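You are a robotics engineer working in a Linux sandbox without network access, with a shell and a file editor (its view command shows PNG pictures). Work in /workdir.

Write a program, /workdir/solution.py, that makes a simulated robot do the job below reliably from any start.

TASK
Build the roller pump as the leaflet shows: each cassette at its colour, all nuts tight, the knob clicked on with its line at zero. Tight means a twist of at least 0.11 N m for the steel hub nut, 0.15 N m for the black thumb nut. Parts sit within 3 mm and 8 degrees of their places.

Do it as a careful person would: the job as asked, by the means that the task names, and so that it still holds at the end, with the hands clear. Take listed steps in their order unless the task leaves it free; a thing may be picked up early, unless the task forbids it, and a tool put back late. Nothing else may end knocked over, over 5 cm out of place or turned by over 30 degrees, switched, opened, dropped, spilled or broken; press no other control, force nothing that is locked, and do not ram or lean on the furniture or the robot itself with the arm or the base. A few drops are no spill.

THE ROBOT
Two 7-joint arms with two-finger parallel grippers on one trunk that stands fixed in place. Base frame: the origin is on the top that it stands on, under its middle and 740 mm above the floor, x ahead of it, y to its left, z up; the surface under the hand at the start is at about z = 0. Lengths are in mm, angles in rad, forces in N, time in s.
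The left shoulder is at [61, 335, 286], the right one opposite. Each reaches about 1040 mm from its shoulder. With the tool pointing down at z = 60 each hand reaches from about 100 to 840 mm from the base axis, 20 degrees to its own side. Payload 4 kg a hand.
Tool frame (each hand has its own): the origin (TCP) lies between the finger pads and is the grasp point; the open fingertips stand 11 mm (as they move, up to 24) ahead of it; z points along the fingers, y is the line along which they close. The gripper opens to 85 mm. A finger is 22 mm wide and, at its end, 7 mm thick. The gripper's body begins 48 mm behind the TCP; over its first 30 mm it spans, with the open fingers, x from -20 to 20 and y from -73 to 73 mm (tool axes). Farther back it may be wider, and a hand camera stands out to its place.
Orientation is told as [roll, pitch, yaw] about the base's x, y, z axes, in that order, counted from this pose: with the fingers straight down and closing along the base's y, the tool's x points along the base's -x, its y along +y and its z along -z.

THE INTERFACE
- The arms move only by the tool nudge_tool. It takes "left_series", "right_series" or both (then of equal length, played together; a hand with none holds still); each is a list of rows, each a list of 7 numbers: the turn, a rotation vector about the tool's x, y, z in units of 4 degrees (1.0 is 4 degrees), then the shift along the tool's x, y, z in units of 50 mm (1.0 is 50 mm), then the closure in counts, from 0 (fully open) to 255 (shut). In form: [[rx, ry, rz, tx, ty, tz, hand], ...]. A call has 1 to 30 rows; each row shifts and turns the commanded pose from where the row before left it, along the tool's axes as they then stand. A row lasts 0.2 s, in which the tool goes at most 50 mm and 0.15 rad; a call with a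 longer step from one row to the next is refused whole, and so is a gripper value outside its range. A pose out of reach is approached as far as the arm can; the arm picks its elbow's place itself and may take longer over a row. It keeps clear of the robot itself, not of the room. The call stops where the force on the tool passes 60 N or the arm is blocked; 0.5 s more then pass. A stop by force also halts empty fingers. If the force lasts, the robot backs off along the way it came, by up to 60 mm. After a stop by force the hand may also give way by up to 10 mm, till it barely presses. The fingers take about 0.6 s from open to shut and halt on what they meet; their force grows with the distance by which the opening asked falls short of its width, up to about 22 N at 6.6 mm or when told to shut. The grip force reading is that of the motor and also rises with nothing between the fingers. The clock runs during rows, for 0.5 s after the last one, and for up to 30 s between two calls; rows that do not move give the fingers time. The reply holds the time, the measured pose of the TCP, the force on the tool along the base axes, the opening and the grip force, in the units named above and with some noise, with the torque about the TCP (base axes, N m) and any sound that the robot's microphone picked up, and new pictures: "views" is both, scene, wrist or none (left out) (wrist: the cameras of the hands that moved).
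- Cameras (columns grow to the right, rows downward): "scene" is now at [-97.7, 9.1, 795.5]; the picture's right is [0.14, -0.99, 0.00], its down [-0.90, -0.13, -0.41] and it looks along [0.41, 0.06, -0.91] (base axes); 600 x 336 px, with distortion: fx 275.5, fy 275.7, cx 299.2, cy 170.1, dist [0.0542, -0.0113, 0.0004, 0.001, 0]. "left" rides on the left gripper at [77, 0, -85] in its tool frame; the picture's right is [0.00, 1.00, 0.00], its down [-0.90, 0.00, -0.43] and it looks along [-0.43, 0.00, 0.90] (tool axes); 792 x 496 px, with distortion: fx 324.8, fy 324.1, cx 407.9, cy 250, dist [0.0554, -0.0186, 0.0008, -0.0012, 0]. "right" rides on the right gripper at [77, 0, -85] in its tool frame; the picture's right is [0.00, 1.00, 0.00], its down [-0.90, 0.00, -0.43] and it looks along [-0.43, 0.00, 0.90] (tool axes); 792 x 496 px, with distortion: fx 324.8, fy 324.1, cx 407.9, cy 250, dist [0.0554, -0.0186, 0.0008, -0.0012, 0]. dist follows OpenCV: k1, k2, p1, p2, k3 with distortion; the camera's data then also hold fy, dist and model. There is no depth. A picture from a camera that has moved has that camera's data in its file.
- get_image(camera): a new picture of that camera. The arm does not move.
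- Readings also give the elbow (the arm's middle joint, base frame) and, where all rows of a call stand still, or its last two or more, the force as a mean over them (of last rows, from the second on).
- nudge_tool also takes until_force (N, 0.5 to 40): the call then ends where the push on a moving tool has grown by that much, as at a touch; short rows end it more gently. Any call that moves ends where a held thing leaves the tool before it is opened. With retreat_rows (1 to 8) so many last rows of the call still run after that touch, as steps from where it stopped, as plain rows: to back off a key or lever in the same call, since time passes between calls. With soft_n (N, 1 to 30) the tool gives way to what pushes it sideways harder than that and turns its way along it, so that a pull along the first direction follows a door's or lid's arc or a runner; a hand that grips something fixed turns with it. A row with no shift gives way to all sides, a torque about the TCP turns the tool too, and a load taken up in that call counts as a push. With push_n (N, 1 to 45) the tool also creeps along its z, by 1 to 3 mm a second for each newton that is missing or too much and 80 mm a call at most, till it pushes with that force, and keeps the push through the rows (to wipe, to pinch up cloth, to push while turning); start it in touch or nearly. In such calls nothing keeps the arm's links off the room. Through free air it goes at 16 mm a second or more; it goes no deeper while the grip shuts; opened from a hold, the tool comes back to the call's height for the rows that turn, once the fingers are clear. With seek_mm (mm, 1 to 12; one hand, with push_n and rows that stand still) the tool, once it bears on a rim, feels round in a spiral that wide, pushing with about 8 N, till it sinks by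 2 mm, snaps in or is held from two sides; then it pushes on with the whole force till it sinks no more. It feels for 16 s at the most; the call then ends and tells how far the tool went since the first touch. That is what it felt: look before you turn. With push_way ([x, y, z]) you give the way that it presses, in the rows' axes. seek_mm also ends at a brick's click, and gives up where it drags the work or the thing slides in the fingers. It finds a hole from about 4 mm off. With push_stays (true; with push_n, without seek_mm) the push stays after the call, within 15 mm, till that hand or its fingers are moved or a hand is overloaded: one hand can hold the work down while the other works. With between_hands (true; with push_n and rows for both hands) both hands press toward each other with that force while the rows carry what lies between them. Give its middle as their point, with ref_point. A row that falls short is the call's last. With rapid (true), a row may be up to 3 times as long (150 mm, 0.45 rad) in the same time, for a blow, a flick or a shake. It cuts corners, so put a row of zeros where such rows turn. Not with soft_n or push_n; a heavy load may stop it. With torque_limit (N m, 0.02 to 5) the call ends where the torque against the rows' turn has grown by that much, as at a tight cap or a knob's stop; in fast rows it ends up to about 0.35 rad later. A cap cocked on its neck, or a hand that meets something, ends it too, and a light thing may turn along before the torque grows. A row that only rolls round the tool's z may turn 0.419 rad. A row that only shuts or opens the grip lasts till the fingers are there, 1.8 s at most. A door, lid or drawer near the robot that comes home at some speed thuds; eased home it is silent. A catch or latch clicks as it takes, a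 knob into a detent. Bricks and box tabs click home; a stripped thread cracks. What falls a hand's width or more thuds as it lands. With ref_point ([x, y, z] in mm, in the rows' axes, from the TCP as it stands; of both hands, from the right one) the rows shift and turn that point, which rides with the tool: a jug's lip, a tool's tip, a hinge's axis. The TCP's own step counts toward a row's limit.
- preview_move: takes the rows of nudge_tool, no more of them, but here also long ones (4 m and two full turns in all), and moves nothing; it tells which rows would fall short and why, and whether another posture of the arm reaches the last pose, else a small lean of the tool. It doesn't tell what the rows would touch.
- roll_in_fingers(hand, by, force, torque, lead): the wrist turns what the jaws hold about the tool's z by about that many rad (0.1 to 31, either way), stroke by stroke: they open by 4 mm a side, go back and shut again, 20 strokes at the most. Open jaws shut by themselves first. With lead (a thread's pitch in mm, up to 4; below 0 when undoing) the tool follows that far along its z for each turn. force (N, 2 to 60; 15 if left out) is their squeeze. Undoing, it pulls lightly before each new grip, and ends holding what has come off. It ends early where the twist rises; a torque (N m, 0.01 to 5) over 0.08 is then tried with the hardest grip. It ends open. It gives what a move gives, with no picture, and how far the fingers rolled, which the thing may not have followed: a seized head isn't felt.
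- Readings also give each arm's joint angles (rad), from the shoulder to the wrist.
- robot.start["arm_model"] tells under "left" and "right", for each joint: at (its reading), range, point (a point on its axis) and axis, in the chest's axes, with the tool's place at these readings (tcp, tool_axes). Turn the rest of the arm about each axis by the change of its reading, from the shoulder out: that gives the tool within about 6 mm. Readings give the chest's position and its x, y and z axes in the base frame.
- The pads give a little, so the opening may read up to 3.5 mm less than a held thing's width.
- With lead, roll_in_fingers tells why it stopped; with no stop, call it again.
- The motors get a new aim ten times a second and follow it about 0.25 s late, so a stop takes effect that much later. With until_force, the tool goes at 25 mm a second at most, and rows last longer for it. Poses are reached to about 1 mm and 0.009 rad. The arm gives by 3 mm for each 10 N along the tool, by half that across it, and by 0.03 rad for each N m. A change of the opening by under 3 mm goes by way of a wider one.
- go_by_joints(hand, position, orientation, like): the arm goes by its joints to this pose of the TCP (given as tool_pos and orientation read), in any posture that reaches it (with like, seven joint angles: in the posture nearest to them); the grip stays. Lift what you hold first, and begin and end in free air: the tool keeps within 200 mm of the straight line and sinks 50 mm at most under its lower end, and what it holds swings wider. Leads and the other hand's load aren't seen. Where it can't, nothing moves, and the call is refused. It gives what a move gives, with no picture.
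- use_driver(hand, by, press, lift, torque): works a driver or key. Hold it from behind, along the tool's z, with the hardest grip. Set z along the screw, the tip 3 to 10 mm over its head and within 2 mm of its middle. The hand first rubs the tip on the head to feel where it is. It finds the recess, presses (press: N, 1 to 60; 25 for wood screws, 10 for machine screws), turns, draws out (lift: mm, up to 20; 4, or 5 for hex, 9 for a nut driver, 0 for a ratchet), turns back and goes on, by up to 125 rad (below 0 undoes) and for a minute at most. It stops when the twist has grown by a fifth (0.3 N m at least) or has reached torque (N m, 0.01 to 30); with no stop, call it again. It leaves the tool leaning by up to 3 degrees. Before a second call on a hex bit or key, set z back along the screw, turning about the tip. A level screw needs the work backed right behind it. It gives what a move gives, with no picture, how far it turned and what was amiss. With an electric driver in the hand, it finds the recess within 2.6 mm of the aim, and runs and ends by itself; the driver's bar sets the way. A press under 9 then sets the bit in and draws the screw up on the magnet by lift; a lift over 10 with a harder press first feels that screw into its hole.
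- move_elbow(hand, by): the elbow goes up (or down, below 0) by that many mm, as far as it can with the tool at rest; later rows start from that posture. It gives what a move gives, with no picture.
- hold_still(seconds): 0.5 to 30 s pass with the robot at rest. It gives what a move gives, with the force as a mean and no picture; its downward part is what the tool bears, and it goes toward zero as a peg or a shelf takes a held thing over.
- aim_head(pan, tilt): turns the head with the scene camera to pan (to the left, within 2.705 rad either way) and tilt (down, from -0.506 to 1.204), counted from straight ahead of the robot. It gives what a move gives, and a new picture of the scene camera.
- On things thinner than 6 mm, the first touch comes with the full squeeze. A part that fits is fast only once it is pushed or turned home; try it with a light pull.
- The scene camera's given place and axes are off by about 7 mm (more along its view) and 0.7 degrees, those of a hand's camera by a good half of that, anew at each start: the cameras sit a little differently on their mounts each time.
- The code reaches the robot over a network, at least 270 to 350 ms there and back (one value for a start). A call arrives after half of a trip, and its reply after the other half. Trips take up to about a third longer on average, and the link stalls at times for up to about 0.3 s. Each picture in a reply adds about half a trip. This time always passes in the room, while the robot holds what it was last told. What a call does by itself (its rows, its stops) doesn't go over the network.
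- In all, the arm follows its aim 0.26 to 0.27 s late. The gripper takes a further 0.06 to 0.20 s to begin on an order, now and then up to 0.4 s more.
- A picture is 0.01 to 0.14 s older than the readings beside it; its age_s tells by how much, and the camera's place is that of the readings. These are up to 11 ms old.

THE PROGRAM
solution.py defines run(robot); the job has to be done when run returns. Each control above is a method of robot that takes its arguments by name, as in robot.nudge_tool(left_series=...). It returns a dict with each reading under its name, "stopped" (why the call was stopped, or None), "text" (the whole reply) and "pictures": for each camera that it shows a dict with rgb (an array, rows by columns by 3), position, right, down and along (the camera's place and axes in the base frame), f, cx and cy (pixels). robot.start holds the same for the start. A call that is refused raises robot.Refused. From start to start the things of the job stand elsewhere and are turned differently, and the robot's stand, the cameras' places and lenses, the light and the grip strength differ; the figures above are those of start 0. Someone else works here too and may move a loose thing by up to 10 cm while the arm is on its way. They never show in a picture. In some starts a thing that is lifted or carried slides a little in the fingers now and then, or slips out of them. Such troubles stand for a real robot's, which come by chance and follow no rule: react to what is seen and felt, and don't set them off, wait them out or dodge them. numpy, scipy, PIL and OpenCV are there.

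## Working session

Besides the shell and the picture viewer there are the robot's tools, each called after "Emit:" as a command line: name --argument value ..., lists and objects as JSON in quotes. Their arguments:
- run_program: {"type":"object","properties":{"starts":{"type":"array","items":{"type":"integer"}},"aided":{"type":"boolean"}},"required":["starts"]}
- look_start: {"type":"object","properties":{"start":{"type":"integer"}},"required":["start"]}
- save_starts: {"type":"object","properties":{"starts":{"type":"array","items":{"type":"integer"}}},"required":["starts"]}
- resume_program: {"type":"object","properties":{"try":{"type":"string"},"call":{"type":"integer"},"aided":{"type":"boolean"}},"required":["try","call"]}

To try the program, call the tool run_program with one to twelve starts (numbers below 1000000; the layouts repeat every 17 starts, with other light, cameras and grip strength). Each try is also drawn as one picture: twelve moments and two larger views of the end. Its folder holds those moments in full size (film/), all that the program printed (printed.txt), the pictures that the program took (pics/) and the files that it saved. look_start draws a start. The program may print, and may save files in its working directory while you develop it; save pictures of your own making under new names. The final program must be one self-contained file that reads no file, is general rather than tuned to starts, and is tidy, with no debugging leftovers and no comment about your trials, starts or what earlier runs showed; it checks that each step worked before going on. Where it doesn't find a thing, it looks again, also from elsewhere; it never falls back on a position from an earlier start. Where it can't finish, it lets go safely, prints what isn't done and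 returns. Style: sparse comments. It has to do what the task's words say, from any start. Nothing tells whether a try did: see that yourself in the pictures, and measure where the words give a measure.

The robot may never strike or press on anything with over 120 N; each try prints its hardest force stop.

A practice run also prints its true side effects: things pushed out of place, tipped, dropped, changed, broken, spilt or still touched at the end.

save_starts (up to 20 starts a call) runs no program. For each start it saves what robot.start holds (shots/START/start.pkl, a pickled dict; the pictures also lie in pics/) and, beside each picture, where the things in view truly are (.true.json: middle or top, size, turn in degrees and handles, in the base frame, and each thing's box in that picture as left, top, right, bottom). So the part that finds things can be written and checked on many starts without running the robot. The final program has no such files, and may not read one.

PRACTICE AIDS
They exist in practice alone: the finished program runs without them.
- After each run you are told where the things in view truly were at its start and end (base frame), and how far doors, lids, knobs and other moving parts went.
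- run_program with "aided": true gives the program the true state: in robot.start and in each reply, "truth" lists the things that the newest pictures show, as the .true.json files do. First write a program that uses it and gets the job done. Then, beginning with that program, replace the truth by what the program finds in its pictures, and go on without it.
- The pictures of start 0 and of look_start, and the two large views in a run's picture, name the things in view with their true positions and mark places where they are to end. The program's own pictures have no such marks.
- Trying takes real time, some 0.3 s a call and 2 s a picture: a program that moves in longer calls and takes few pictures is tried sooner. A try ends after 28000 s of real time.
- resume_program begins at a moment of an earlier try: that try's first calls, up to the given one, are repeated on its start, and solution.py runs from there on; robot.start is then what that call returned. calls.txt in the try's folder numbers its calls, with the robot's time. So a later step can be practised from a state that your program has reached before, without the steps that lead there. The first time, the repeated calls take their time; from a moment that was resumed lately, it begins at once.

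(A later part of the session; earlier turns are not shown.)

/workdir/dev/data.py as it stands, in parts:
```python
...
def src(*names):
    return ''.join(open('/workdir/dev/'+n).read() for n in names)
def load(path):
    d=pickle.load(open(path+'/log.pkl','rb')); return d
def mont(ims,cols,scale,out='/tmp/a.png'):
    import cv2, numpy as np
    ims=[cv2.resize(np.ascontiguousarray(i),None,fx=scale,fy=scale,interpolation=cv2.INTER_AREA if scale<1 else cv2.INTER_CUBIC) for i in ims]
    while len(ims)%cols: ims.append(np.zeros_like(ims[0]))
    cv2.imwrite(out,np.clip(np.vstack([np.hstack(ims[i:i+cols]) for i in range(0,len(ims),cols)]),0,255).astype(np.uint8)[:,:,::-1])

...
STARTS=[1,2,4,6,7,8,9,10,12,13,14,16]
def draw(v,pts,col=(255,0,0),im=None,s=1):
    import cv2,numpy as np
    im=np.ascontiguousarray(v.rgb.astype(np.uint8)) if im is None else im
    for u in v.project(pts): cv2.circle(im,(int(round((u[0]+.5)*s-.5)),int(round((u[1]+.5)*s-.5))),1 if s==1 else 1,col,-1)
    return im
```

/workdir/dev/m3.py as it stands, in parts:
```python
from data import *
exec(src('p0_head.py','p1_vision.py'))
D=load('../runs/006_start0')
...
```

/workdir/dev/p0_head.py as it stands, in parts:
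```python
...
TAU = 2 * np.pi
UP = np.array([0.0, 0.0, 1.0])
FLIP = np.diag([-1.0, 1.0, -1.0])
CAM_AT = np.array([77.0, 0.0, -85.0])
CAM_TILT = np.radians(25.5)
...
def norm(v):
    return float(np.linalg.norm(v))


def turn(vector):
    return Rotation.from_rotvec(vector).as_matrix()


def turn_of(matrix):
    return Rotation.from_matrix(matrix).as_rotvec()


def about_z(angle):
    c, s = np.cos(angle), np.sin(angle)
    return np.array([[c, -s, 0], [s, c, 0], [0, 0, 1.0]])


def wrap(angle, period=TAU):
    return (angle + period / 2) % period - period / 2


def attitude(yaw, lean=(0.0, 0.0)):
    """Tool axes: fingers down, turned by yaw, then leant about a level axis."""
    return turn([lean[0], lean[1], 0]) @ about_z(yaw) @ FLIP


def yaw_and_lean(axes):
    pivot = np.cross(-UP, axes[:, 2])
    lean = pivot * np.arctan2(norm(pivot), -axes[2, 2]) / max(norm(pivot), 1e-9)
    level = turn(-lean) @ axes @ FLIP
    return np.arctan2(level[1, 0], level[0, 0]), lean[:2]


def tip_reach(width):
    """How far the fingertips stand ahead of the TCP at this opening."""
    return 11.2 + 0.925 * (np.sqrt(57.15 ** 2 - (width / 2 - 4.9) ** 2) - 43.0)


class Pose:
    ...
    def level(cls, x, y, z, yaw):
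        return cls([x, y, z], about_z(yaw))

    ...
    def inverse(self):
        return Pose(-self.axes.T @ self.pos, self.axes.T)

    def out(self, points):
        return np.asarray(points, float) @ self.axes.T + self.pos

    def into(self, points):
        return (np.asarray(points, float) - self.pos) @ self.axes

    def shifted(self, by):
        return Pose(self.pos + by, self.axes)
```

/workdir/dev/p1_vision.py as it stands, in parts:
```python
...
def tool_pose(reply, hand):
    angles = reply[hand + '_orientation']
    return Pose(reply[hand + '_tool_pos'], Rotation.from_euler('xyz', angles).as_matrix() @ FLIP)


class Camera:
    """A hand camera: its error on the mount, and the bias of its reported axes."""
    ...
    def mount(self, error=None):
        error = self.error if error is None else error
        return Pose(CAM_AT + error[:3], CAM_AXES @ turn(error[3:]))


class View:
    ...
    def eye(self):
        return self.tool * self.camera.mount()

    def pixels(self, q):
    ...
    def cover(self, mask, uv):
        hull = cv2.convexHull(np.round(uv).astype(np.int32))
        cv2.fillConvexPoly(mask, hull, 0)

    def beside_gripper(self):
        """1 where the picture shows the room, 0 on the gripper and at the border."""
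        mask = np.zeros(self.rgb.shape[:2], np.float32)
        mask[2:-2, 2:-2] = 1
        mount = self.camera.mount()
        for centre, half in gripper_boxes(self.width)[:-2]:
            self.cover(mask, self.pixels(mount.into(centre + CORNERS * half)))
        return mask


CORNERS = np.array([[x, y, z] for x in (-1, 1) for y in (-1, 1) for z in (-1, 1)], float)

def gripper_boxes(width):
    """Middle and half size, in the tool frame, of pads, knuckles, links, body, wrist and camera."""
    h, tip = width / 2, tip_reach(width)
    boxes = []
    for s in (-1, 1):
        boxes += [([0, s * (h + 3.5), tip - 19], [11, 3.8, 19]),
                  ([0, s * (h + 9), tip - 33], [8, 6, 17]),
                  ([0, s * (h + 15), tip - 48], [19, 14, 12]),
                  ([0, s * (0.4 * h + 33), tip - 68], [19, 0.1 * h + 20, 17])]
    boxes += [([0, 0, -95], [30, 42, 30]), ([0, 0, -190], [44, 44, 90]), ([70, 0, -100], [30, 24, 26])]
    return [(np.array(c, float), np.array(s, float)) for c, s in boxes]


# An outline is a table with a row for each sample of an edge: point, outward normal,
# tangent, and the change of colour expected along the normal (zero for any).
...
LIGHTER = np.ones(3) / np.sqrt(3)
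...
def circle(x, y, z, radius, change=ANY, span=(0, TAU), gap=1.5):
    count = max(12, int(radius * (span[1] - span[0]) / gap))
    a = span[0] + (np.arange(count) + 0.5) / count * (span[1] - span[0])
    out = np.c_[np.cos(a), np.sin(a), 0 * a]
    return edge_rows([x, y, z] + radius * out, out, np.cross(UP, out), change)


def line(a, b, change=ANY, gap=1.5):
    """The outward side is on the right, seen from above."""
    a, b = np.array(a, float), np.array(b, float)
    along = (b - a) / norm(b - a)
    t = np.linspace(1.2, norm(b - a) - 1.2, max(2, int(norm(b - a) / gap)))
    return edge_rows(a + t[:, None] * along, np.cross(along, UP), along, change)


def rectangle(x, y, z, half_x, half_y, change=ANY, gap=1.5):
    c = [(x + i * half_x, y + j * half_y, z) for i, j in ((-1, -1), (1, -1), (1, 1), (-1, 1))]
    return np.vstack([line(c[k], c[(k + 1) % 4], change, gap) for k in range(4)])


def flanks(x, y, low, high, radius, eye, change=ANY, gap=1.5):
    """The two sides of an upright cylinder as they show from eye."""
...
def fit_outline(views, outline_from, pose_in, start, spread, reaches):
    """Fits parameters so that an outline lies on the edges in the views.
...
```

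View /tmp/a.png

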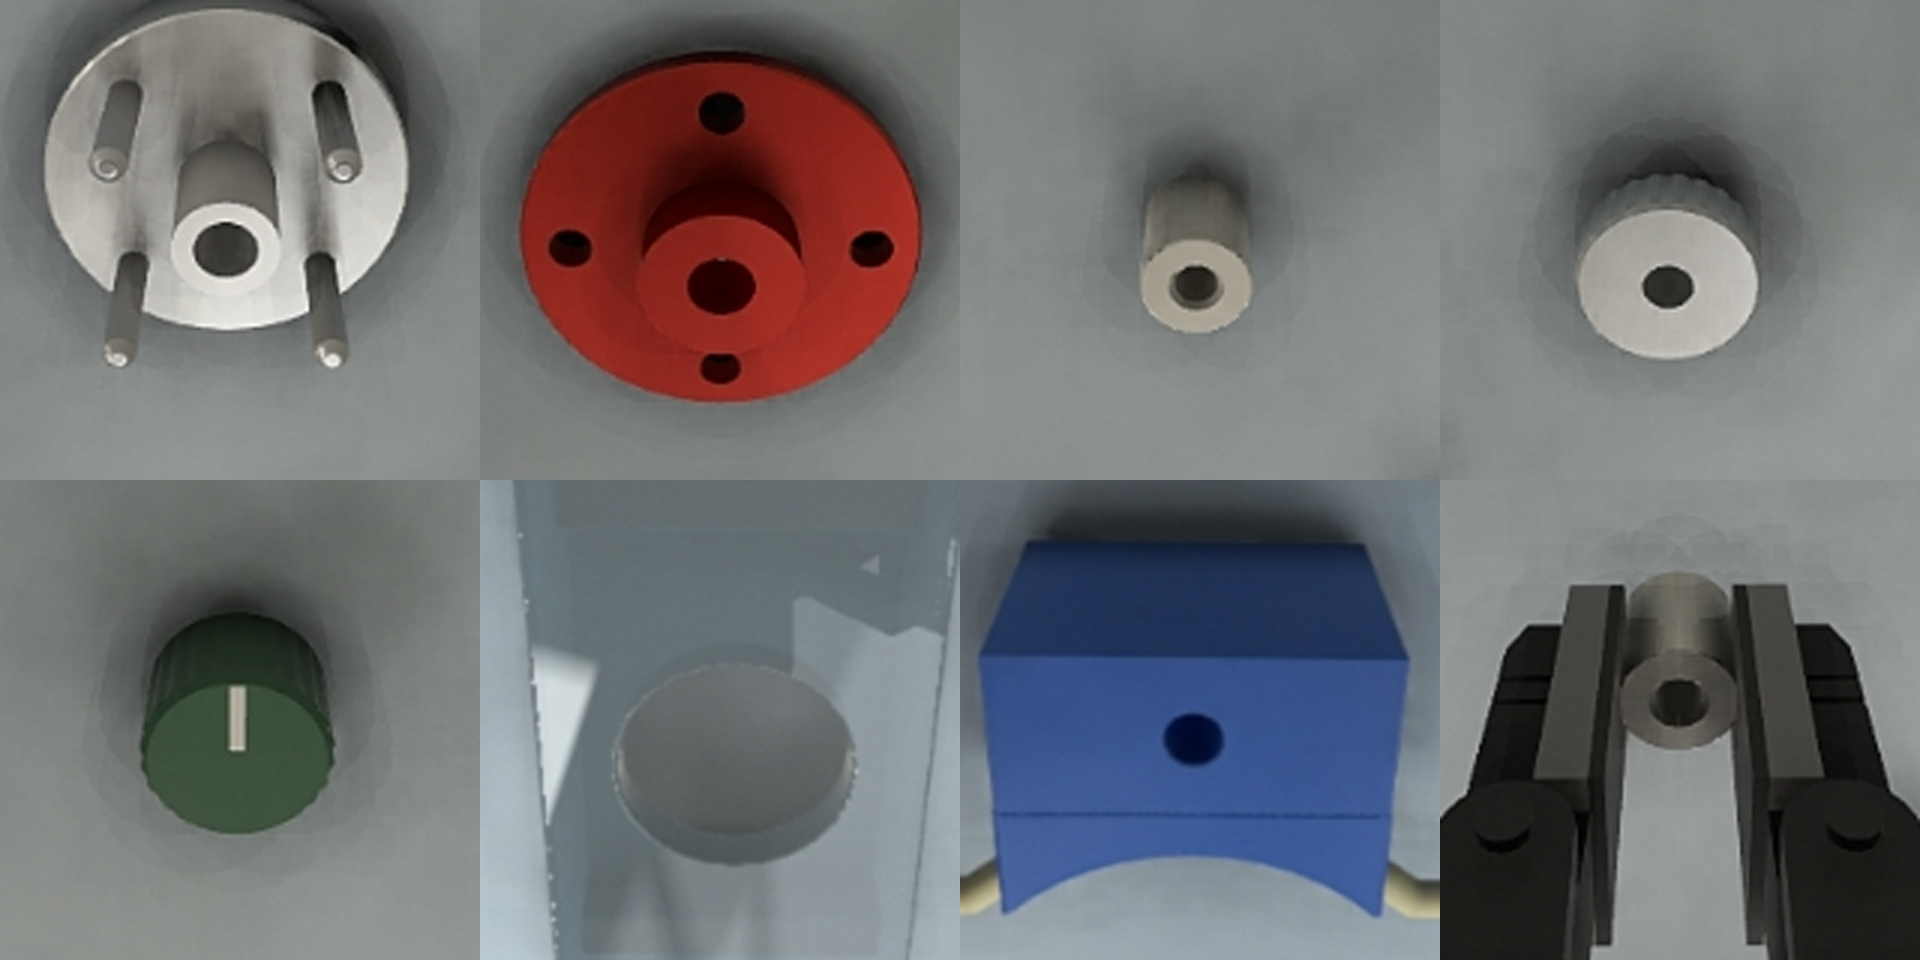

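```bash
cd /workdir/dev; python - <<'E'
s=open('p1_vision.py').read()
s=s.replace('''        for centre, half in gripper_boxes(self.width)[:-2]:
            self.cover(mask, self.pixels(mount.into(centre + CORNERS * half)))''','''        for box in gripper_boxes(self.width)[:9]:
            self.cover(mask, self.pixels(mount.into(box[:3] + CORNERS * box[3:6])))''')
a=s.index('def gripper_boxes'); b=s.index('# An outline is a table')
s=s[:a]+'''def gripper_boxes(width):
    """Middle, half size and padding, in the tool frame, of pads, links, body, wrist and camera."""
    h, tip = width / 2, tip_reach(width)
    fingers = [[0, h + 3.5, tip - 19, 11, 3.8, 19, 0], [0, h + 9, tip - 33, 8, 6, 17, 0],
               [0, h + 15, tip - 48, 19, 14, 12, 1], [0, 0.4 * h + 33, tip - 68, 19, 0.1 * h + 20, 17, 1]]
    rest = [[0, 0, -95, 30, 42, 30, 2], [0, 0, -225, 0, 0, 85, 49], [0, 0, -WRIST, 0, 0, 0, 66],
            [70, 0, -100, 30, 24, 26, 5]]
    return np.array([np.multiply(f, [1, s, 1, 1, 1, 1, 1]) for f in fingers for s in (-1, 1)] + rest)


'''+s[b:]
open('p1_vision.py','w').write(s)
s=open('p0_head.py').read()
s=s.replace("CAM_AT =","WRIST = 310.0\nCAM_AT =")
s=s.replace('''    def shifted(self, by):
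        return Pose(self.pos + by, self.axes)
''','''    def raised(self, by):
        return Pose(self.pos + by * UP, self.axes)

    def backed(self, by):
        return Pose(self.out([0, 0, -by]), self.axes)
''')
open('p0_head.py','w').write(s)
E
cat > p2_parts.py <<'E'

# ---------------------------------------------------------------- parts
# A part's origin is the middle of its underside; a cassette's lies under its stud hole.
# The drive's origin is on its deck at the centre shaft, with x toward the dial's zero.

DECK = 61.0
PIN_RADIUS = 21.2
STUD_Y = 54.0
POST_TOP = 48.0
KNOB_AT = (-66.0, -48.0)
MARKS = [(x, y) for x in (-36.37, 32.63) for y in (61.6, -61.6)]
QUARTERS = [(1, 0), (0, 1), (-1, 0), (0, -1)]


def steps(low, high, gap):
    return np.linspace(low, high, int(np.ceil((high - low) / gap)) + 1)


def column(x, y, radius, low, high, gap=6.0):
    rings = [(z, radius) for z in steps(low, high, gap)] + [(high, r) for r in np.arange(radius - gap, 0, -gap)]
    return np.vstack([circle(x, y, z, r, gap=gap)[:, :3] for z, r in rings])


def block(xs, ys, zs, gap=6.0):
    grid = np.stack(np.meshgrid(*(steps(*span, gap) for span in (xs, ys, zs)), indexing='ij'), -1)
    shell = np.ones(grid.shape[:3], bool)
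    shell[1:-1, 1:-1, 1:-1] = False
    return grid[shell]


def facing(outline, eye):
    return outline[((eye - outline[:, :3]) * outline[:, 3:6]).sum(1) > 0]


def rotor_outline(eye):
    pins = [flanks(PIN_RADIUS * x, PIN_RADIUS * y, 11, 29, 2.42, eye, gap=1.0) for x, y in QUARTERS]
    return np.vstack([circle(0, 0, 8, 28.05), circle(0, 0, 27, 7.5, gap=1.0),
                      circle(0, 0, 27, 4.4, LIGHTER, gap=1.0), *pins])


def roller_outline(eye):
    return np.vstack([circle(0, 0, 18, 7.35, gap=0.6), circle(0, 0, 17.1, 2.85, LIGHTER, gap=0.8),
                      flanks(0, 0, 4, 16, 7.35, eye)])


def plate_outline(eye):
    holes = [circle(PIN_RADIUS * x, PIN_RADIUS * y, 4.3, 2.9, gap=0.7) for x, y in QUARTERS]
    return np.vstack([circle(0, 0, 4.2, 28.1), circle(0, 0, 14, 11.05), circle(0, 0, 14, 4.4, gap=1.0), *holes])


def nut_outline(eye):
    return np.vstack([circle(0, 0, 14.2, 11.95, gap=0.8), circle(0, 0, 14.2, 3.25, LIGHTER, gap=0.6)])


def knob_outline(eye):
    return np.vstack([circle(0, 0, 17.7, 12, gap=0.9), rectangle(6.5, 0, 18, 5.2, 1.0, -LIGHTER, gap=0.5)])


def cassette_outline(eye):
    corners = [(-28.5, -26), (12, -26), (12, 26), (-28.5, 26)]
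    top, foot = (np.vstack([line((*a, z), (*b, z)) for a, b in zip(corners, corners[1:])]) for z in (35.6, 0))
    return np.vstack([top, facing(foot, eye), circle(-54, 0, 35.6, 35.5, span=(-0.72, 0.72)),
                      circle(0, 0, 35.6, 3.7, LIGHTER, gap=0.6)])


def guard_outline(eye):
    """Of a clear sheet, the edges that bound it in the picture."""
    def rim(z):
        holes = [circle(x, 0, z, r) * [1, 1, 1, -1, -1, -1, 1, 1, 1, 1, 1, 1] for x, r in
                 ((0, 15), (-STUD_Y, 4), (STUD_Y, 4))]
        return np.vstack([rectangle(0, 0, z, 68, 25), *holes])
    top, foot = rim(6), rim(0)
    near = ((eye - top[:, :3]) * top[:, 3:6]).sum(1) > 0
    return np.vstack([top[~near], foot[near]])


MARK_OUTLINE = np.vstack([rectangle(x, y, 0, 3.6, 10.7, [1, 0, 0] if y > 0 else [0, 0, 1], 1.0) for x, y in MARKS])


class Grip:
    """Jaws across width at x, their tips this high over the part's underside, at these turns."""

    def __init__(self, width, tips, turns=np.radians(np.arange(0, 360, 15)), x=0.0):
        self.width, self.tips, self.turns, self.x = width, tips, turns, x

    def tool(self, turned, lean=0.0):
        """The tool's pose in the part's frame."""
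        axes = attitude(turned) @ turn([0, lean, 0])
        height = self.tips + 7 * np.cos(lean) + 11 * abs(np.sin(lean))
        return Pose([self.x, 0, height], axes).backed(tip_reach(self.width) - 7)


class Kind:
    """period: the turn after which it looks the same, 0 for a round part."""

    def __init__(self, name, outline, body, period, grips, rest=0.0):
        self.name, self.outline, self.body, self.period = name, outline, body, period
        self.grips, self.rest = grips, rest
        self.height = body[:, 2].max()
        self.radius = np.linalg.norm(body[:, :2], axis=1).max()


ENDS = (0, np.pi)
NUT_BODY = column(0, 0, 12.3, 0, 14)
CASSETTE_BODY = np.vstack([block((-28.5, 12), (-26, 26), (0, 36)), block((-39, -28), (26, 46), (14, 22)),
                           block((-39, -28), (-46, -26), (14, 22))])
CASSETTE_GRIPS = [Grip(52, 14, ENDS, -3), Grip(32, 23, (np.pi / 2, -np.pi / 2), -4)]
ROTOR = Kind('rotor', rotor_outline,
             np.vstack([column(0, 0, 28, 0, 8), column(0, 0, 7.5, 8, 27),
                        *(column(PIN_RADIUS * x, PIN_RADIUS * y, 2.5, 8, 32) for x, y in QUARTERS)]),
             TAU / 4, [Grip(56, 1.5, np.radians([a + d for a in (45, 135, 225, 315) for d in (-15, 0, 15)]))])
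ROLLER = Kind('roller', roller_outline, column(0, 0, 7.4, 0, 18), 0, [Grip(14.7, 5)])
PLATE = Kind('plate', plate_outline, np.vstack([column(0, 0, 28, 0, 4), column(0, 0, 11, 4, 14)]),
             TAU / 4, [Grip(22, 6.8)])
HUB_NUT = Kind('hub nut', nut_outline, NUT_BODY, 0, [Grip(24, 3)])
THUMB_NUT = Kind('thumb nut', nut_outline, NUT_BODY, 0, [Grip(24, 3)])
BLUE = Kind('blue cassette', cassette_outline, CASSETTE_BODY, TAU, CASSETTE_GRIPS)
ORANGE = Kind('orange cassette', cassette_outline, CASSETTE_BODY, TAU, CASSETTE_GRIPS)
GUARD = Kind('guard', guard_outline, block((-68, 68), (-25, 25), (0, 6)), np.pi, [Grip(50, -2, ENDS)], rest=13)
KNOB = Kind('knob', knob_outline, column(0, 0, 13, 0, 18), TAU, [Grip(26, 4)])

DRIVE_BODY = np.vstack([block((-92, 58), (-80, 80), (-DECK, 0), 8), column(0, 0, 4, 0, POST_TOP),
                        column(0, STUD_Y, 3, 0, POST_TOP), column(0, -STUD_Y, 3, 0, POST_TOP),
                        column(*KNOB_AT, 3, 0, 14)])
REST_BODY = block((-42, 42), (-22, 22), (0, 13))
TRUNK_BODY = np.vstack([column(0, 0, 52, 0, 45, 10), block((-100, 82), (-26, 26), (85, 124), 10),
                        block((-80, 15), (-24, 24), (45, 700), 16)])


def leaflet_body():
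    """A board that leans back on a prop; the origin is the middle of its foot."""
    body = block((0, 196), (-211, 211), (0, 268), 12)
    body[:, 0] += (1 - body[:, 0] / 196) * body[:, 2] * np.tan(np.pi / 6)
    return body


LEAFLET_BODY = leaflet_body()


class Part:
    def __init__(self, kind, pose):
        self.kind, self.pose = kind, pose


class Seat:
    """Where a part goes on the drive, and how far over that it first meets its post."""

    def __init__(self, kind, x, y, z, yaw, entry, torque=None):
        self.kind, self.pose, self.entry, self.torque = kind, Pose.level(x, y, z, yaw), entry, torque
        self.filled = False


def leaflet_steps():
    return [[Seat(ROTOR, 0, 0, 0, 0, POST_TOP)],
            [Seat(ROLLER, PIN_RADIUS * x, PIN_RADIUS * y, 8, 0, 24) for x, y in QUARTERS],
            [Seat(PLATE, 0, 0, 27, 0, POST_TOP - 27)],
            [Seat(HUB_NUT, 0, 0, 41, 0, POST_TOP - 41, torque=0.17)],
            [Seat(BLUE, 0, STUD_Y, 0, np.pi / 2, POST_TOP), Seat(ORANGE, 0, -STUD_Y, 0, -np.pi / 2, POST_TOP)],
            [Seat(GUARD, 0, 0, 36, np.pi / 2, 19)],
            [Seat(THUMB_NUT, 0, y, 42, 0, POST_TOP - 42, torque=0.22) for y in (STUD_Y, -STUD_Y)],
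            [Seat(KNOB, *KNOB_AT, 1, 0, 13)]]

E
cat > p3_arm.py <<'E'

# ---------------------------------------------------------------- arms

class Trouble(Exception):
    """A step did not work."""


def clearance(tool, width, points, load=0.0):
    """Least gap between the hand, with a load of that radius, and the points or the table."""
    boxes = gripper_boxes(width)
    if load:
        boxes = np.vstack([boxes, [0, 0, 20, 0.7 * load, 0.7 * load, 14, 0.3 * load]])
    lows = tool.out(boxes[:, :3])[:, 2] - boxes[:, 3:6] @ np.abs(tool.axes[2]) - boxes[:, 6]
    near = tool.into(points[points[:, 2] > lows.min() - (25 if load else 0.3)])
    near = near[(np.abs(near - [0, 0, -160]) < [140, 110, 250]).all(1)]
    gaps = np.linalg.norm(np.maximum(np.abs(near[:, None] - boxes[:, :3]) - boxes[:, 3:6], 0), axis=2) - boxes[:, 6]
    return min(gaps.min(initial=40.0), lows[4:12].min())


class Arm:
    def __init__(self, robot, name):
        self.robot, self.name = robot, name
        self.side = 1 if name == 'left' else -1
        start = robot.start
        self.shoulder = np.add(start['chest position'], [*start['arm_model'][name]['point'][0][:2], 0])
        self.camera = Camera()
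        self.closure = 0
        self.note(start)

    def note(self, reply):
        self.reply = reply
        self.pose = tool_pose(reply, self.name)
        self.width = reply[self.name + '_width']
        self.force = np.array(reply.get(self.name + '_mean force', reply[self.name + '_force']))
        self.joints = reply[self.name + '_joint angles']
        return reply

    def body(self):
        """Points on this arm: its column alone, and its links as they stand."""
        base = column(*self.shoulder[:2], 47, 0, 210, 10)
        head = column(*self.shoulder[:2], 62, 220, 345, 14)
        chain = [self.shoulder, self.reply[self.name + '_elbow'], self.pose.backed(WRIST).pos, self.pose.backed(40).pos]
        spine = np.vstack([np.linspace(a, b, 14) for a, b in zip(chain, chain[1:])])
        return np.vstack([base, head]), (spine[:, None] + 36 * CORNERS).reshape(-1, 3)

    def azimuth(self, pose):
        x, y, _ = pose.backed(WRIST).pos - self.shoulder
        return np.arctan2(y, x)

    def twist(self, pose):
        """The wrist's roll at a pose: pi is the middle of its range, 0 and two pi its ends."""
        return (self.azimuth(pose) - yaw_and_lean(pose.axes)[0]) % TAU

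    def spare_reach(self, pose):
        distance = norm(pose.backed(WRIST).pos - self.shoulder)
        return min(distance - 250, 718 - distance)

    def at(self, azimuth, radius, z, twist):
        """An upright pose round the arm's own base; angles in degrees."""
        x, y, _ = self.shoulder + about_z(np.radians(azimuth)) @ [radius, 0, 0]
        return Pose([x, y, z], attitude(np.radians(azimuth - twist)))

    def track(self, stops, step=45.0, start=None):
        """Poses a row apart along straight legs, with the wrist kept off its ends."""
        here = start or self.pose
        twist = self.twist(here)
        if start is None:
            felt = np.pi + self.side * self.joints[6]
            twist = felt + wrap(twist - felt)
        poses = []
        for stop in stops:
            goal = self.twist(stop)
            if norm(turn_of(here.axes.T @ stop.axes)) < 0.2 and norm(stop.pos - here.pos) < 150:
                goal = twist + wrap(goal - twist)
            leans = [yaw_and_lean(p.axes)[1] for p in (here, stop)]

            def between(t):
                pose = Pose(here.pos + t * (stop.pos - here.pos), attitude(0, leans[0] + t * (leans[1] - leans[0])))
                return Pose(pose.pos, pose.axes @ about_z(twist + t * (goal - twist) - self.azimuth(pose)))

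            count = max(1, int(np.ceil(norm(stop.pos - here.pos) / step)))
            while True:
                leg = [between(t) for t in np.linspace(0, 1, count + 1)]
                worst = max(norm(turn_of(a.axes.T @ b.axes)) for a, b in zip(leg, leg[1:]))
                if worst <= 0.145 * max(1.0, step / 45) or count > 150:
                    break
                count = int(count * worst / (0.14 * max(1.0, step / 45))) + 1
            poses += leg[1:]
            here, twist = stop, goal
        return poses

    def rows(self, poses):
        return [[*(turn_of(a.axes.T @ b.axes) / np.radians(4)).tolist(), *(a.into(b.pos) / 50).tolist(), self.closure]
                for a, b in zip([self.pose] + poses, poses)]

    def still(self, count=1):
        return [[0.0] * 6 + [self.closure]] * count

    def play(self, rows, **options):
        for first in range(0, len(rows), 30):
            reply = self.note(self.robot.nudge_tool(**{self.name + '_series': rows[first:first + 30]}, **options))
            if reply['stopped']:
                break
        return reply['stopped']

    def can_follow(self, stops):
        rows = self.rows(self.track(stops, step=120))
        try:
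            answer = self.robot.preview_move(**{self.name + '_series': rows[:30]})
        except self.robot.Refused:
            return False
        return 'fall short' not in answer['text']

    def move(self, *stops, step=45.0):
        stopped = self.play(self.rows(self.track(stops, step)))
        if stopped:
            raise Trouble(f'the {self.name} hand was stopped: {stopped}')
        if norm(self.pose.pos - stops[-1].pos) > 12:
            raise Trouble(f'the {self.name} hand fell short of its aim')

    def feel(self, goal, force, step=4.0):
        """Goes toward goal and tells whether it touched something."""
        return bool(self.play(self.rows(self.track([goal], step)), until_force=force))

    def settle(self, goal, within=0.5, tries=4):
        for _ in range(tries):
            miss = self.pose.into(goal.pos)
            if norm(miss * [1, 1, 0.4]) < within and norm(turn_of(self.pose.axes.T @ goal.axes)) < 0.008:
                break
            self.move(goal)

    def jaws(self, width):
        self.closure = float(np.clip(round((85 - width) * 3), 0, 255))
        self.play(self.still())

    def look(self):
        self.play(self.still(), views='wrist')
        return View(self.reply, self.name, self.camera)

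E
cat > m5.py <<'E'
from data import *
exec(src('p0_head.py','p1_vision.py','p2_parts.py'))
D=load('../runs/006_start0'); E=pickle.load(open('cal006.pkl','rb'))
cams={h:Camera() for h in E}
for h in E: cams[h].error=E[h]-[0,0,1,0,0,0]
def views(name,ks=('hover','low')): return [View(r,h,cams[h]) for t,h,r in D[0] if t in [name+' '+k for k in ks]]
a=np.radians(67)
ims=[]
for name,kind,c in (('rotor',ROTOR,(334,426,-30)),('plate',PLATE,(485,399,79)),('roller',ROLLER,(285,273,0)),('hub',HUB_NUT,(390,249,0)),('knob',KNOB,(507,288,44)),('guard',GUARD,(325,-185,-72)),('blue',BLUE,(162+17*np.cos(a),-47+17*np.sin(a),67))):
    res=[]
    for ks in (('hover',),('low',),('hover','low')):
        V=views(name,ks)
        x,sh=fit_outline(V,kind.outline,lambda x,v:v.eye.inverse()*Pose.level(x[0],x[1],kind.rest,x[2]),[c[0],c[1],np.radians(c[2])],[3,3,.1],[4,3,2,1.5])
        res.append((x[:2].round(2).tolist(),round(np.degrees(x[2]),1),round(sh,2)))
    P=Pose.level(x[0],x[1],kind.rest,x[2])
    v=V[1]; im=cv2.resize(v.rgb.astype(np.uint8),None,fx=3,fy=3,interpolation=cv2.INTER_CUBIC); draw(v,P.out(kind.outline(P.into(v.eye.pos))[:,:3]),(0,255,0),im,3); ims.append(im[630:1110,984:1464])
    x2,sh=fit_outline(V,kind.outline,lambda x,v:v.eye.inverse()*Pose.level(x[0],x[1],kind.rest+x[3],x[2]),[*x,0],[3,3,.1,3],[2,1.5])
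    v=views(name,('held',))[0]
    g=kind.grips[0]
    held=Pose(v.tool.into(P.pos+[0,0,25]),v.tool.axes.T@P.axes)
    pin=lambda x,v:v.camera.mount().inverse()*Pose(held.pos+x[:3],turn([0,x[3],0])@held.axes@about_z(x[4]))
    xh,shh=fit_outline([v],kind.outline,pin,[0]*5,[3,3,3,.05,.1],[5,3,2,1.5])
    print(name,res,'dz',x2[3].round(2),'held',held.pos.round(1),xh.round(2),round(shh,2))
mont(ims,4,1)
E
python m5.py
```

```text
rotor [([334.23, 425.48], np.float64(-30.3), 0.97), ([333.99, 425.37], np.float64(-30.5), 0.93), ([334.04, 425.42], np.float64(-30.5), 0.95)] dz 0.49 held [ 0.1  0.3 20.3] [-0.18 -0.52  0.14 -0.   -0.01] 0.94
plate [([485.01, 398.18], np.float64(78.4), 0.99), ([484.68, 398.29], np.float64(78.6), 0.96), ([484.77, 398.24], np.float64(78.4), 0.95)] dz -0.0 held [-0.5 -0.6 31.5] [-0.42  0.39 -1.65 -0.01 -0.01] 0.79
roller [([284.89, 273.11], np.float64(-0.0), 0.95), ([284.86, 273.12], np.float64(-0.0), 0.95), ([284.87, 273.12], np.float64(-0.0), 0.95)] dz 0.23 held [ 0.4 -1.  27.8] [-0.02  0.82  1.29  0.01  0.  ] 0.82
hub [([389.76, 248.52], np.float64(-0.0), 1.0), ([389.58, 248.33], np.float64(0.0), 1.0), ([389.61, 248.36], np.float64(0.0), 1.0)] dz 0.23 held [-1.  -0.3 26.7] [ 0.46  0.13 -0.57  0.01 -0.  ] 1.0
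knob [([506.91, 287.24], np.float64(43.9), 0.86), ([506.54, 287.67], np.float64(43.6), 0.88), ([506.57, 287.66], np.float64(43.7), 0.86)] dz -0.13 held [ 0.2  0.2 27.3] [-0.81 -0.43  0.21  0.01 -0.  ] 0.94
guard [([325.09, -184.54], np.float64(-71.8), 0.93), ([325.4, -184.6], np.float64(-71.9), 0.74), ([325.3, -184.63], np.float64(-71.9), 0.81)] dz 0.52 held [ 0.3  0.4 19. ] [-0.81 -0.28 -0.52 -0.    0.01] 0.86
blue [([168.1, -31.56], np.float64(66.6), 0.94), ([168.22, -31.51], np.float64(66.5), 0.97), ([168.18, -31.53], np.float64(66.5), 0.96)] dz 0.26 held [ 3.3  0.2 36.2] [ 0.24 -0.22 -0.06 -0.    0.  ] 0.99
```

View /tmp/a.png

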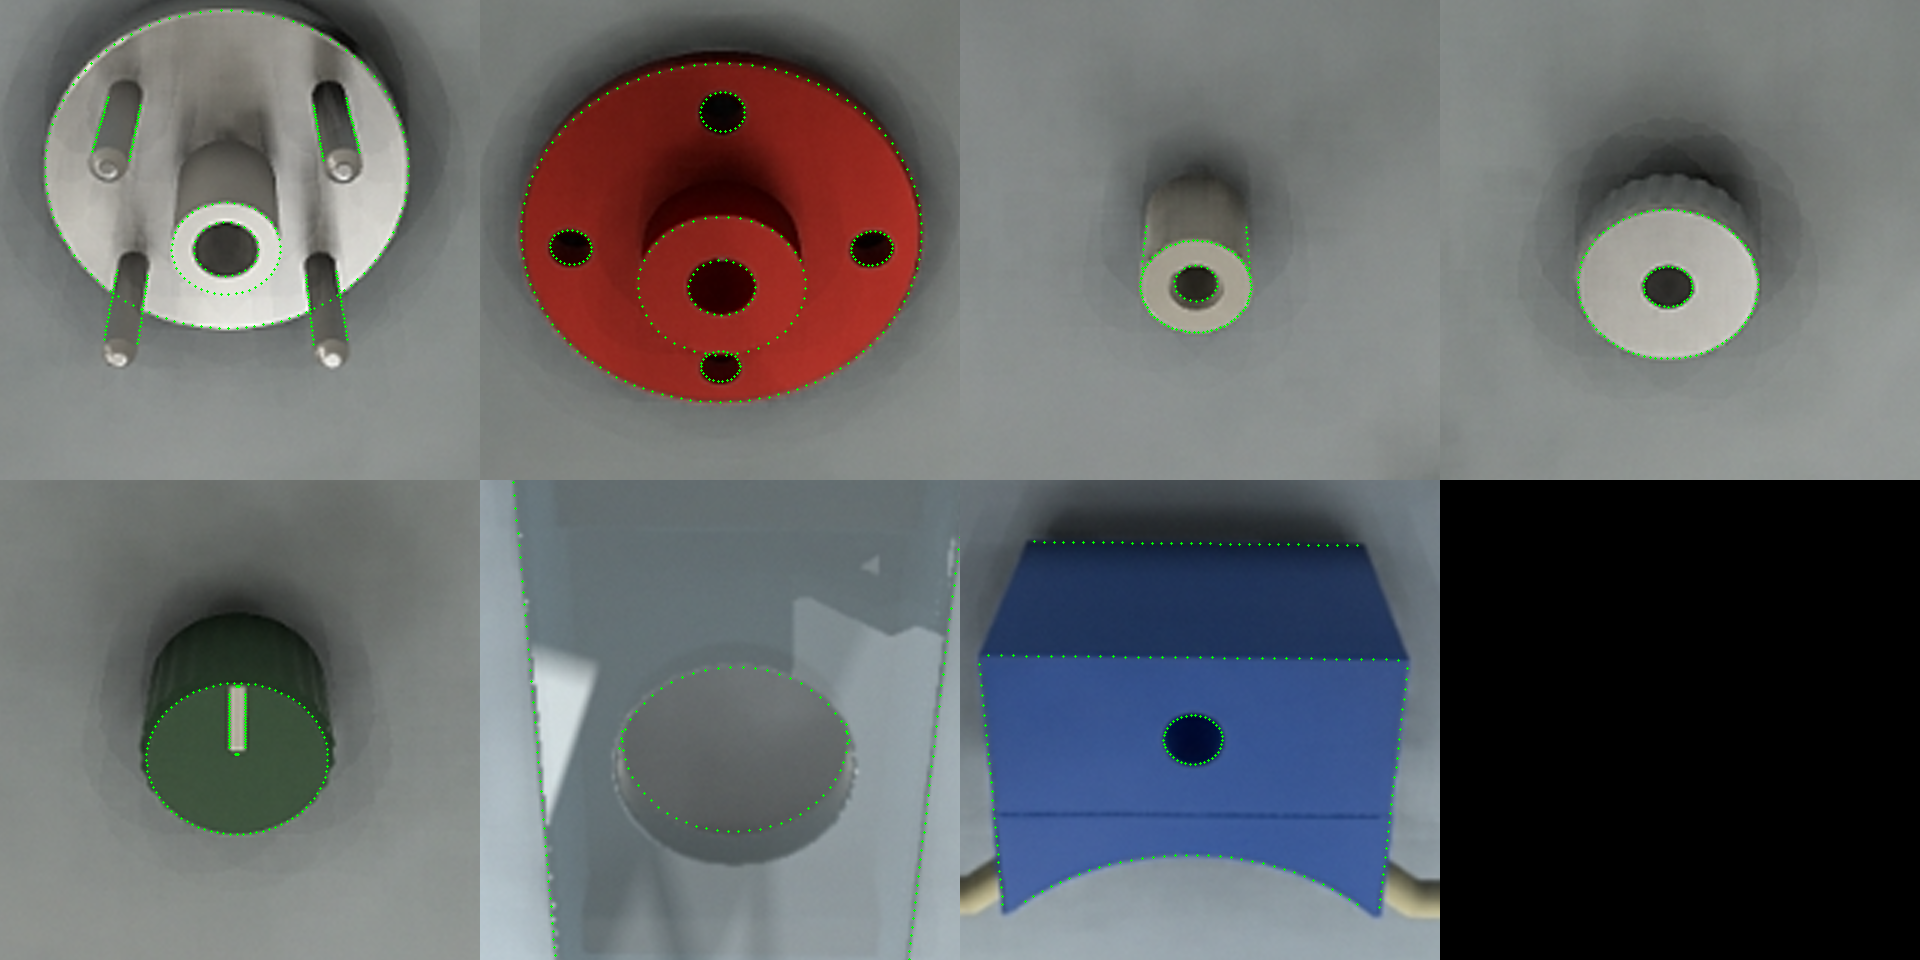

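```bash
cd /workdir/dev; cat > p5_plan.py <<'E'

# ---------------------------------------------------------------- planning

HOVER = 105.0
LEANS = np.radians([12, -12, 24, -24, 36, -36, 48, -48])


class Bench:
    """What is where, and which poses and ways are free."""

    def __init__(self, arms):
        self.arms = arms
        self.steps = leaflet_steps()
        self.seats = sum(self.steps, [])
        self.loose = []
        self.drive = self.leaflet = self.rest = None
        self.rotor_turn = 0.0

    def other(self, arm):
        return self.arms[arm is self.arms[0]]

    def place_of(self, seat):
        turned = self.rotor_turn if seat.kind in (ROTOR, ROLLER, PLATE) else 0.0
        return self.drive * Pose.level(0, 0, 0, turned) * seat.pose

    def obstacles(self, without=None, beside=None):
        """Points on everything but one part; beside an arm, on the other arm's links too."""
        points = [TRUNK_BODY, *(arm.body()[0] for arm in self.arms)]
        if beside:
            points.append(self.other(beside).body()[1])
        fixed = [(self.drive, DRIVE_BODY), (self.leaflet, LEAFLET_BODY)]
        if not (without and without.kind is GUARD):
            fixed.append((self.rest, REST_BODY))
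        points += [pose.out(body) for pose, body in fixed if pose]
        points += [part.pose.out(part.kind.body) for part in self.loose if part is not without]
        points += [self.place_of(seat).out(seat.kind.body) for seat in self.seats if seat.filled]
        return np.vstack(points)

    def room(self, arm, tool, width, spread, points):
        """How well the hand fits at a pose and on its way there; below 0 it does not."""
        twist = arm.twist(tool)
        margins = [min(arm.spare_reach(tool), arm.spare_reach(tool.backed(HOVER))) / 2,
                   (np.pi - 0.5 - abs(twist - np.pi)) * 25]
        points = points[np.linalg.norm(points[:, :2] - tool.pos[:2], axis=1) < 420]
        for back, opening in ((0, width + spread), (0, width), (45, width + spread), (HOVER, width + spread)):
            if min(margins) < 0:
                break
            margins.append(clearance(tool.backed(back), opening, points) - 2)
        return min(*margins, 15) - 0.2 * abs(twist - np.pi) * (min(margins) > 1)

    def grasps(self, part, grips, leans):
        """Ways to take a part, as (room, arm, grip, the tool in the part's frame)."""
        points = self.obstacles(without=part)
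        ways = [(self.room(arm, part.pose * tool, grip.width, SPREAD, points), arm, grip, tool)
                for arm in self.arms for grip in grips for turned in grip.turns for lean in leans
                for tool in [grip.tool(turned, lean)]]
        return sorted((way for way in ways if way[0] >= 0), key=lambda way: -way[0])

    def best_turn(self, arm, seat, width, tool):
        """The room at a seat, and the part's turn there that gives the most."""
        points, place = self.obstacles(), self.place_of(seat)
        turns = np.arange(0, TAU - 0.01, seat.kind.period or TAU / 24)
        if not seat.kind.period:
            turns = turns - yaw_and_lean(tool.axes)[0]
        rooms = [self.room(arm, place * Pose.level(0, 0, 0, t) * tool, width, RELEASE, points) for t in turns]
        return max(rooms), turns[np.argmax(rooms)]

    def plans(self, part, seat):
        """Upright grasps with which the part can also be put on its seat, the best first."""
        found, known = [], {}
        for room, arm, grip, tool in self.grasps(part, part.kind.grips[:1], [0.0]):
            key = arm.name, round(yaw_and_lean(tool.axes)[0] % part.kind.period, 2) if part.kind.period else 0
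            if key not in known:
                known[key] = self.best_turn(arm, seat, grip.width, tool)[0]
            if known[key] >= 0:
                away = norm(part.pose.pos - arm.shoulder)
                found.append((min(room, 10) + min(known[key], 6) + 0.1 * room - away / 150, arm, grip, tool))
        return sorted(found, key=lambda way: -way[0])

    def free_spots(self, arm, part, width, tool):
        """Poses where a held part can be set down and taken again upright, the nearest first."""
        points = self.obstacles(without=part)
        low = points[points[:, 2] < 200, :2]
        spots = [np.array([x, y + self.drive.pos[1]]) for x in range(150, 500, 25) for y in range(-450, 451, 25)]
        for spot in sorted(spots, key=lambda s: norm(s - part.pose.pos[:2]))[:300]:
            if np.linalg.norm(low - spot, axis=1).min() < part.kind.radius + 45:
                continue
            if not any(275 < norm(spot - a.shoulder[:2]) < 600 for a in self.arms):
                continue
            for turned in np.radians([0, 30, -30, 60, -60, 90, -90, 135, -135, 180]):
                pose = Pose.level(*spot, 0, part.pose.yaw + turned)
                if self.room(arm, pose * tool, width, SPREAD, points) > 7:
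                    yield pose
                    break

    def route(self, arm, goal, part=None):
        """Stops of a free way to goal, for a hand that may carry a part."""
        points, start = self.obstacles(without=part, beside=arm), arm.pose
        load = part.kind.radius if part else 0.0
        width = arm.width
        need = min(22, *(clearance(pose, width, points, load) - 3 for pose in (start, goal)))

        def lifted(pose, z):
            return pose.raised(max(0.0, z - pose.pos[2]))

        ways = [[goal]] + [[lifted(start, z), lifted(goal, z), goal] for z in (195, 260, 350)]
        for z in (195, 350):
            for azimuth in range(-100, 101, 25):
                for radius in (230, 320, 420):
                    via = arm.at(azimuth, radius, z, np.degrees(arm.twist(start) + arm.twist(goal)) / 2)
                    ways.append([lifted(start, z), via, lifted(goal, z), goal])
        best = -np.inf, None
        for way in sorted(ways, key=lambda w: sum(norm(a.pos - b.pos) for a, b in zip([start] + w, w))):
            way = [b for a, b in zip([start] + way, way) if norm(a.pos - b.pos) > 1 or b is goal]
            least = np.inf
            for pose in arm.track(way, step=30):
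                least = min(least, clearance(pose, width, points, load) - need, arm.spare_reach(pose) + 6)
                if least <= best[0]:
                    break
            if least >= 0:
                return way
            if least > best[0]:
                best = least, way
        if best[0] + need < 4:
            raise Trouble(f'no free way for the {arm.name} hand')
        return best[1]

E
sed -i 's/^HOVER = 105.0/HOVER = 105.0\nSPREAD = 13.0\nRELEASE = 6.0/' p5_plan.py
cat > dev_truth.py <<'E'

KIND_OF = {'pump rotor': ROTOR, 'pump roller': ROLLER, 'rotor plate': PLATE, 'blue hose cassette': BLUE,
           'orange hose cassette': ORANGE, 'pump guard': GUARD, 'steel hub nut': HUB_NUT,
           'black thumb nut': THUMB_NUT, 'speed knob': KNOB}


def truth_pose(t):
    n = t['name']
    P = Pose.level(*t['centre'][:2], t['foot_top_z'][0], np.radians(t['yaw']))
    if 'cassette' in n: return P * Pose([17, 0, 0])
    if n == 'speed knob': return P * Pose.level(0, 0, 0, np.pi / 2)
    if n == 'leaflet': return P * Pose.level(0, 0, 0, np.pi / 2) * Pose([-98, 0, 0])
    if n == 'pump drive': return P * Pose.level(0, 0, 0, np.pi / 2) * Pose([17.02, 0.05, DECK])
    return P


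def fill_from_truth(bench, things):
    bench.loose = []
    for t in things:
        n = t['name']
        if n in KIND_OF: bench.loose.append(Part(KIND_OF[n], truth_pose(t)))
        elif n == 'leaflet': bench.leaflet = truth_pose(t)
        elif n == 'pump drive': bench.drive = truth_pose(t)
        elif n == 'guard rest': bench.rest = truth_pose(t)

E
cat > t_plan.py <<'E'
from data import *
import json,time
exec(src('p0_head.py','p1_vision.py','p2_parts.py','p3_arm.py','p5_plan.py','dev_truth.py'))
def layout(i):
    if i in STARTS:
        D=load('../runs/007_start%d'%i); return D[1],D[2]
    T={}
    for c in ('scene','left','right'):
        for t in json.load(open(f'../shots/{i}/pics/000_{c}.true.json'))['things']: T[(t['name'],tuple(t['centre']))]=t
    return list(T.values()),pickle.load(open(f'../shots/{i}/start.pkl','rb'))
if __name__=='__main__':
  L={}
  for i in range(17):
    T,s=layout(i); L[i]=T
    class R: start=s
    arms=[Arm(R,'left'),Arm(R,'right')]
    b=Bench(arms); fill_from_truth(b,T); out=[]; t0=time.time()
    for seat in b.seats:
        c=[(b.plans(p,seat),p) for p in b.loose if p.kind is seat.kind]
        if not c: out.append('MISSING'); continue
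        pl,p=max(c,key=lambda c:c[0][0][0] if c[0] else -99)
        if pl: out.append('%s%.0f'%(pl[0][1].name[0].upper(),pl[0][0]))
        else:
            g=b.grasps(p,p.kind.grips,[0.0,*LEANS])
            d=[]
            for a in arms:
                ga=[w for w in g if w[1] is a]
                if ga:
                    w=max(ga,key=lambda w:w[0]-8*norm(yaw_and_lean(w[3].axes)[1])); d.append('%s n%d room%.0f lean%.0f w%d'%(a.name[0],len(ga),w[0],np.degrees(norm(yaw_and_lean(w[3].axes)[1])),w[2].width))
            out.append('[%s %s %s]'%(p.kind.name,p.pose.pos[:2].round(),d))
        b.loose.remove(p); seat.filled=True
    print(i,' '.join(out),'%.1fs'%(time.time()-t0),flush=True)
  pickle.dump(L,open('layouts.pkl','wb'))
E
python t_plan.py
```

```text
0 L15 L10 R9 R8 L2 L13 L14 R13 L12 R15 R15 R14 L14 6.8s
1 R14 L10 L10 L10 [roller [ 89. 234.] ['l n6 room15 lean36 w14', 'r n35 room14 lean12 w14']] L13 L14 L7 [orange cassette [   4. -216.] ['l n18 room15 lean12 w32', 'r n5 room15 lean36 w52']] L13 R15 L12 L15 7.2s
2 L14 L10 L10 R9 L9 [plate [ 254. -351.] ['l n19 room15 lean12 w22', 'r n33 room15 lean24 w22']] R14 [blue cassette [ 176. -313.] ['l n6 room14 lean12 w52', 'r n1 room9 lean48 w32']] [orange cassette [ 169. -444.] ['l n5 room15 lean24 w52', 'r n6 room15 lean24 w32']] R15 R15 R13 L14 8.7s
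3 L15 L10 R9 R8 R8 R9 L14 L14 L4 L13 R14 [thumb nut [ 280. -356.] ['l n50 room15 lean12 w24', 'r n62 room15 lean12 w24']] L14 7.2s
4 L14 L10 L10 R9 R9 L13 L14 [blue cassette [ 111. -236.] ['l n4 room15 lean12 w32']] [orange cassette [ 192. -334.] ['l n6 room15 lean24 w52', 'r n4 room15 lean36 w32']] R15 R14 [thumb nut [ 219. -426.] ['l n24 room15 lean24 w24', 'r n42 room15 lean24 w24']] L15 8.3s
5 L13 L10 L10 R8 R8 R13 L14 [blue cassette [  65. -207.] ['l n14 room15 lean24 w52', 'r n5 room15 lean36 w32']] [orange cassette [ 271. -376.] ['l n4 room15 lean12 w32', 'r n13 room15 lean12 w52']] R15 R15 R14 L14 5.6s
6 R13 L10 L10 R9 L9 L13 L14 [blue cassette [ 166. -347.] ['l n3 room15 lean48 w52', 'r n2 room15 lean36 w32']] [orange cassette [   8. -441.] ['r n4 room15 lean36 w52']] R9 R13 R9 L14 6.9s
7 R14 L10 R9 R8 [roller [106. 249.] ['l n7 room15 lean36 w14', 'r n31 room15 lean12 w14']] L13 L14 L13 [orange cassette [ 108. -217.] ['l n21 room14 lean24 w32', 'r n5 room15 lean36 w32']] R14 R14 L12 L11 6.0s
8 R15 L10 R9 R9 [roller [124. 262.] ['l n8 room15 lean36 w14', 'r n31 room15 lean12 w14']] L13 R14 L13 [orange cassette [  90. -197.] ['l n23 room15 lean24 w52', 'r n6 room15 lean36 w52']] R15 R15 L12 L13 6.8s
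9 R14 R10 L10 L10 R9 L13 L14 [blue cassette [ 263. -365.] ['l n6 room15 lean12 w52', 'r n7 room15 lean24 w52']] [orange cassette [ 119. -459.] ['l n6 room15 lean36 w32', 'r n5 room15 lean36 w52']] R15 R15 R14 L14 8.5s
10 L15 R10 R10 L10 [roller [89. 25.] ['l n16 room15 lean36 w14', 'r n22 room15 lean36 w14']] L13 R14 L-1 [orange cassette [ 192. -381.] ['l n6 room14 lean12 w32', 'r n2 room12 lean36 w52']] [guard [ 293. -393.] ['l n4 room15 lean24 w50', 'r n7 room15 lean12 w50']] R15 R14 L13 7.5s
11 R12 L10 L10 L10 R9 L13 L14 R15 [orange cassette [ 181. -394.] ['l n5 room15 lean36 w32', 'r n6 room15 lean36 w52']] R15 R15 L11 L14 5.6s
12 L14 L10 L10 L10 L10 R12 L14 [blue cassette [ 173. -328.] ['l n3 room11 lean12 w32', 'r n1 room15 lean36 w32']] [orange cassette [ 205. -483.] ['l n6 room15 lean36 w32', 'r n12 room15 lean24 w52']] R15 R15 R15 R11 5.7s
13 L15 R9 R8 [roller [150. 239.] ['l n12 room15 lean36 w14', 'r n65 room15 lean12 w14']] [roller [129. 313.] ['l n5 room7 lean36 w14', 'r n12 room10 lean24 w14']] R13 L15 L14 [orange cassette [ 165. -232.] ['l n16 room15 lean0 w32', 'r n3 room15 lean36 w32']] L13 L13 [thumb nut [ 146. -332.] ['l n17 room15 lean12 w24', 'r n8 room14 lean36 w24']] R13 5.4s
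14 R14 L10 L10 R9 R8 L13 L14 L13 [orange cassette [ 167. -370.] ['r n4 room15 lean36 w32']] R15 R15 R14 L15 4.7s
15 L15 L10 R9 R8 MISSING R13 L15 L12 [orange cassette [ 113. -179.] ['l n21 room15 lean0 w32', 'r n9 room15 lean24 w52']] R15 R15 [thumb nut [ 279. -366.] ['l n44 room15 lean12 w24', 'r n62 room15 lean12 w24']] L15 4.2s
16 L14 L10 L10 R10 R10 L13 R14 L4 [orange cassette [ 113. -529.] ['r n12 room15 lean24 w52']] R15 R15 R14 L14 5.0s
```

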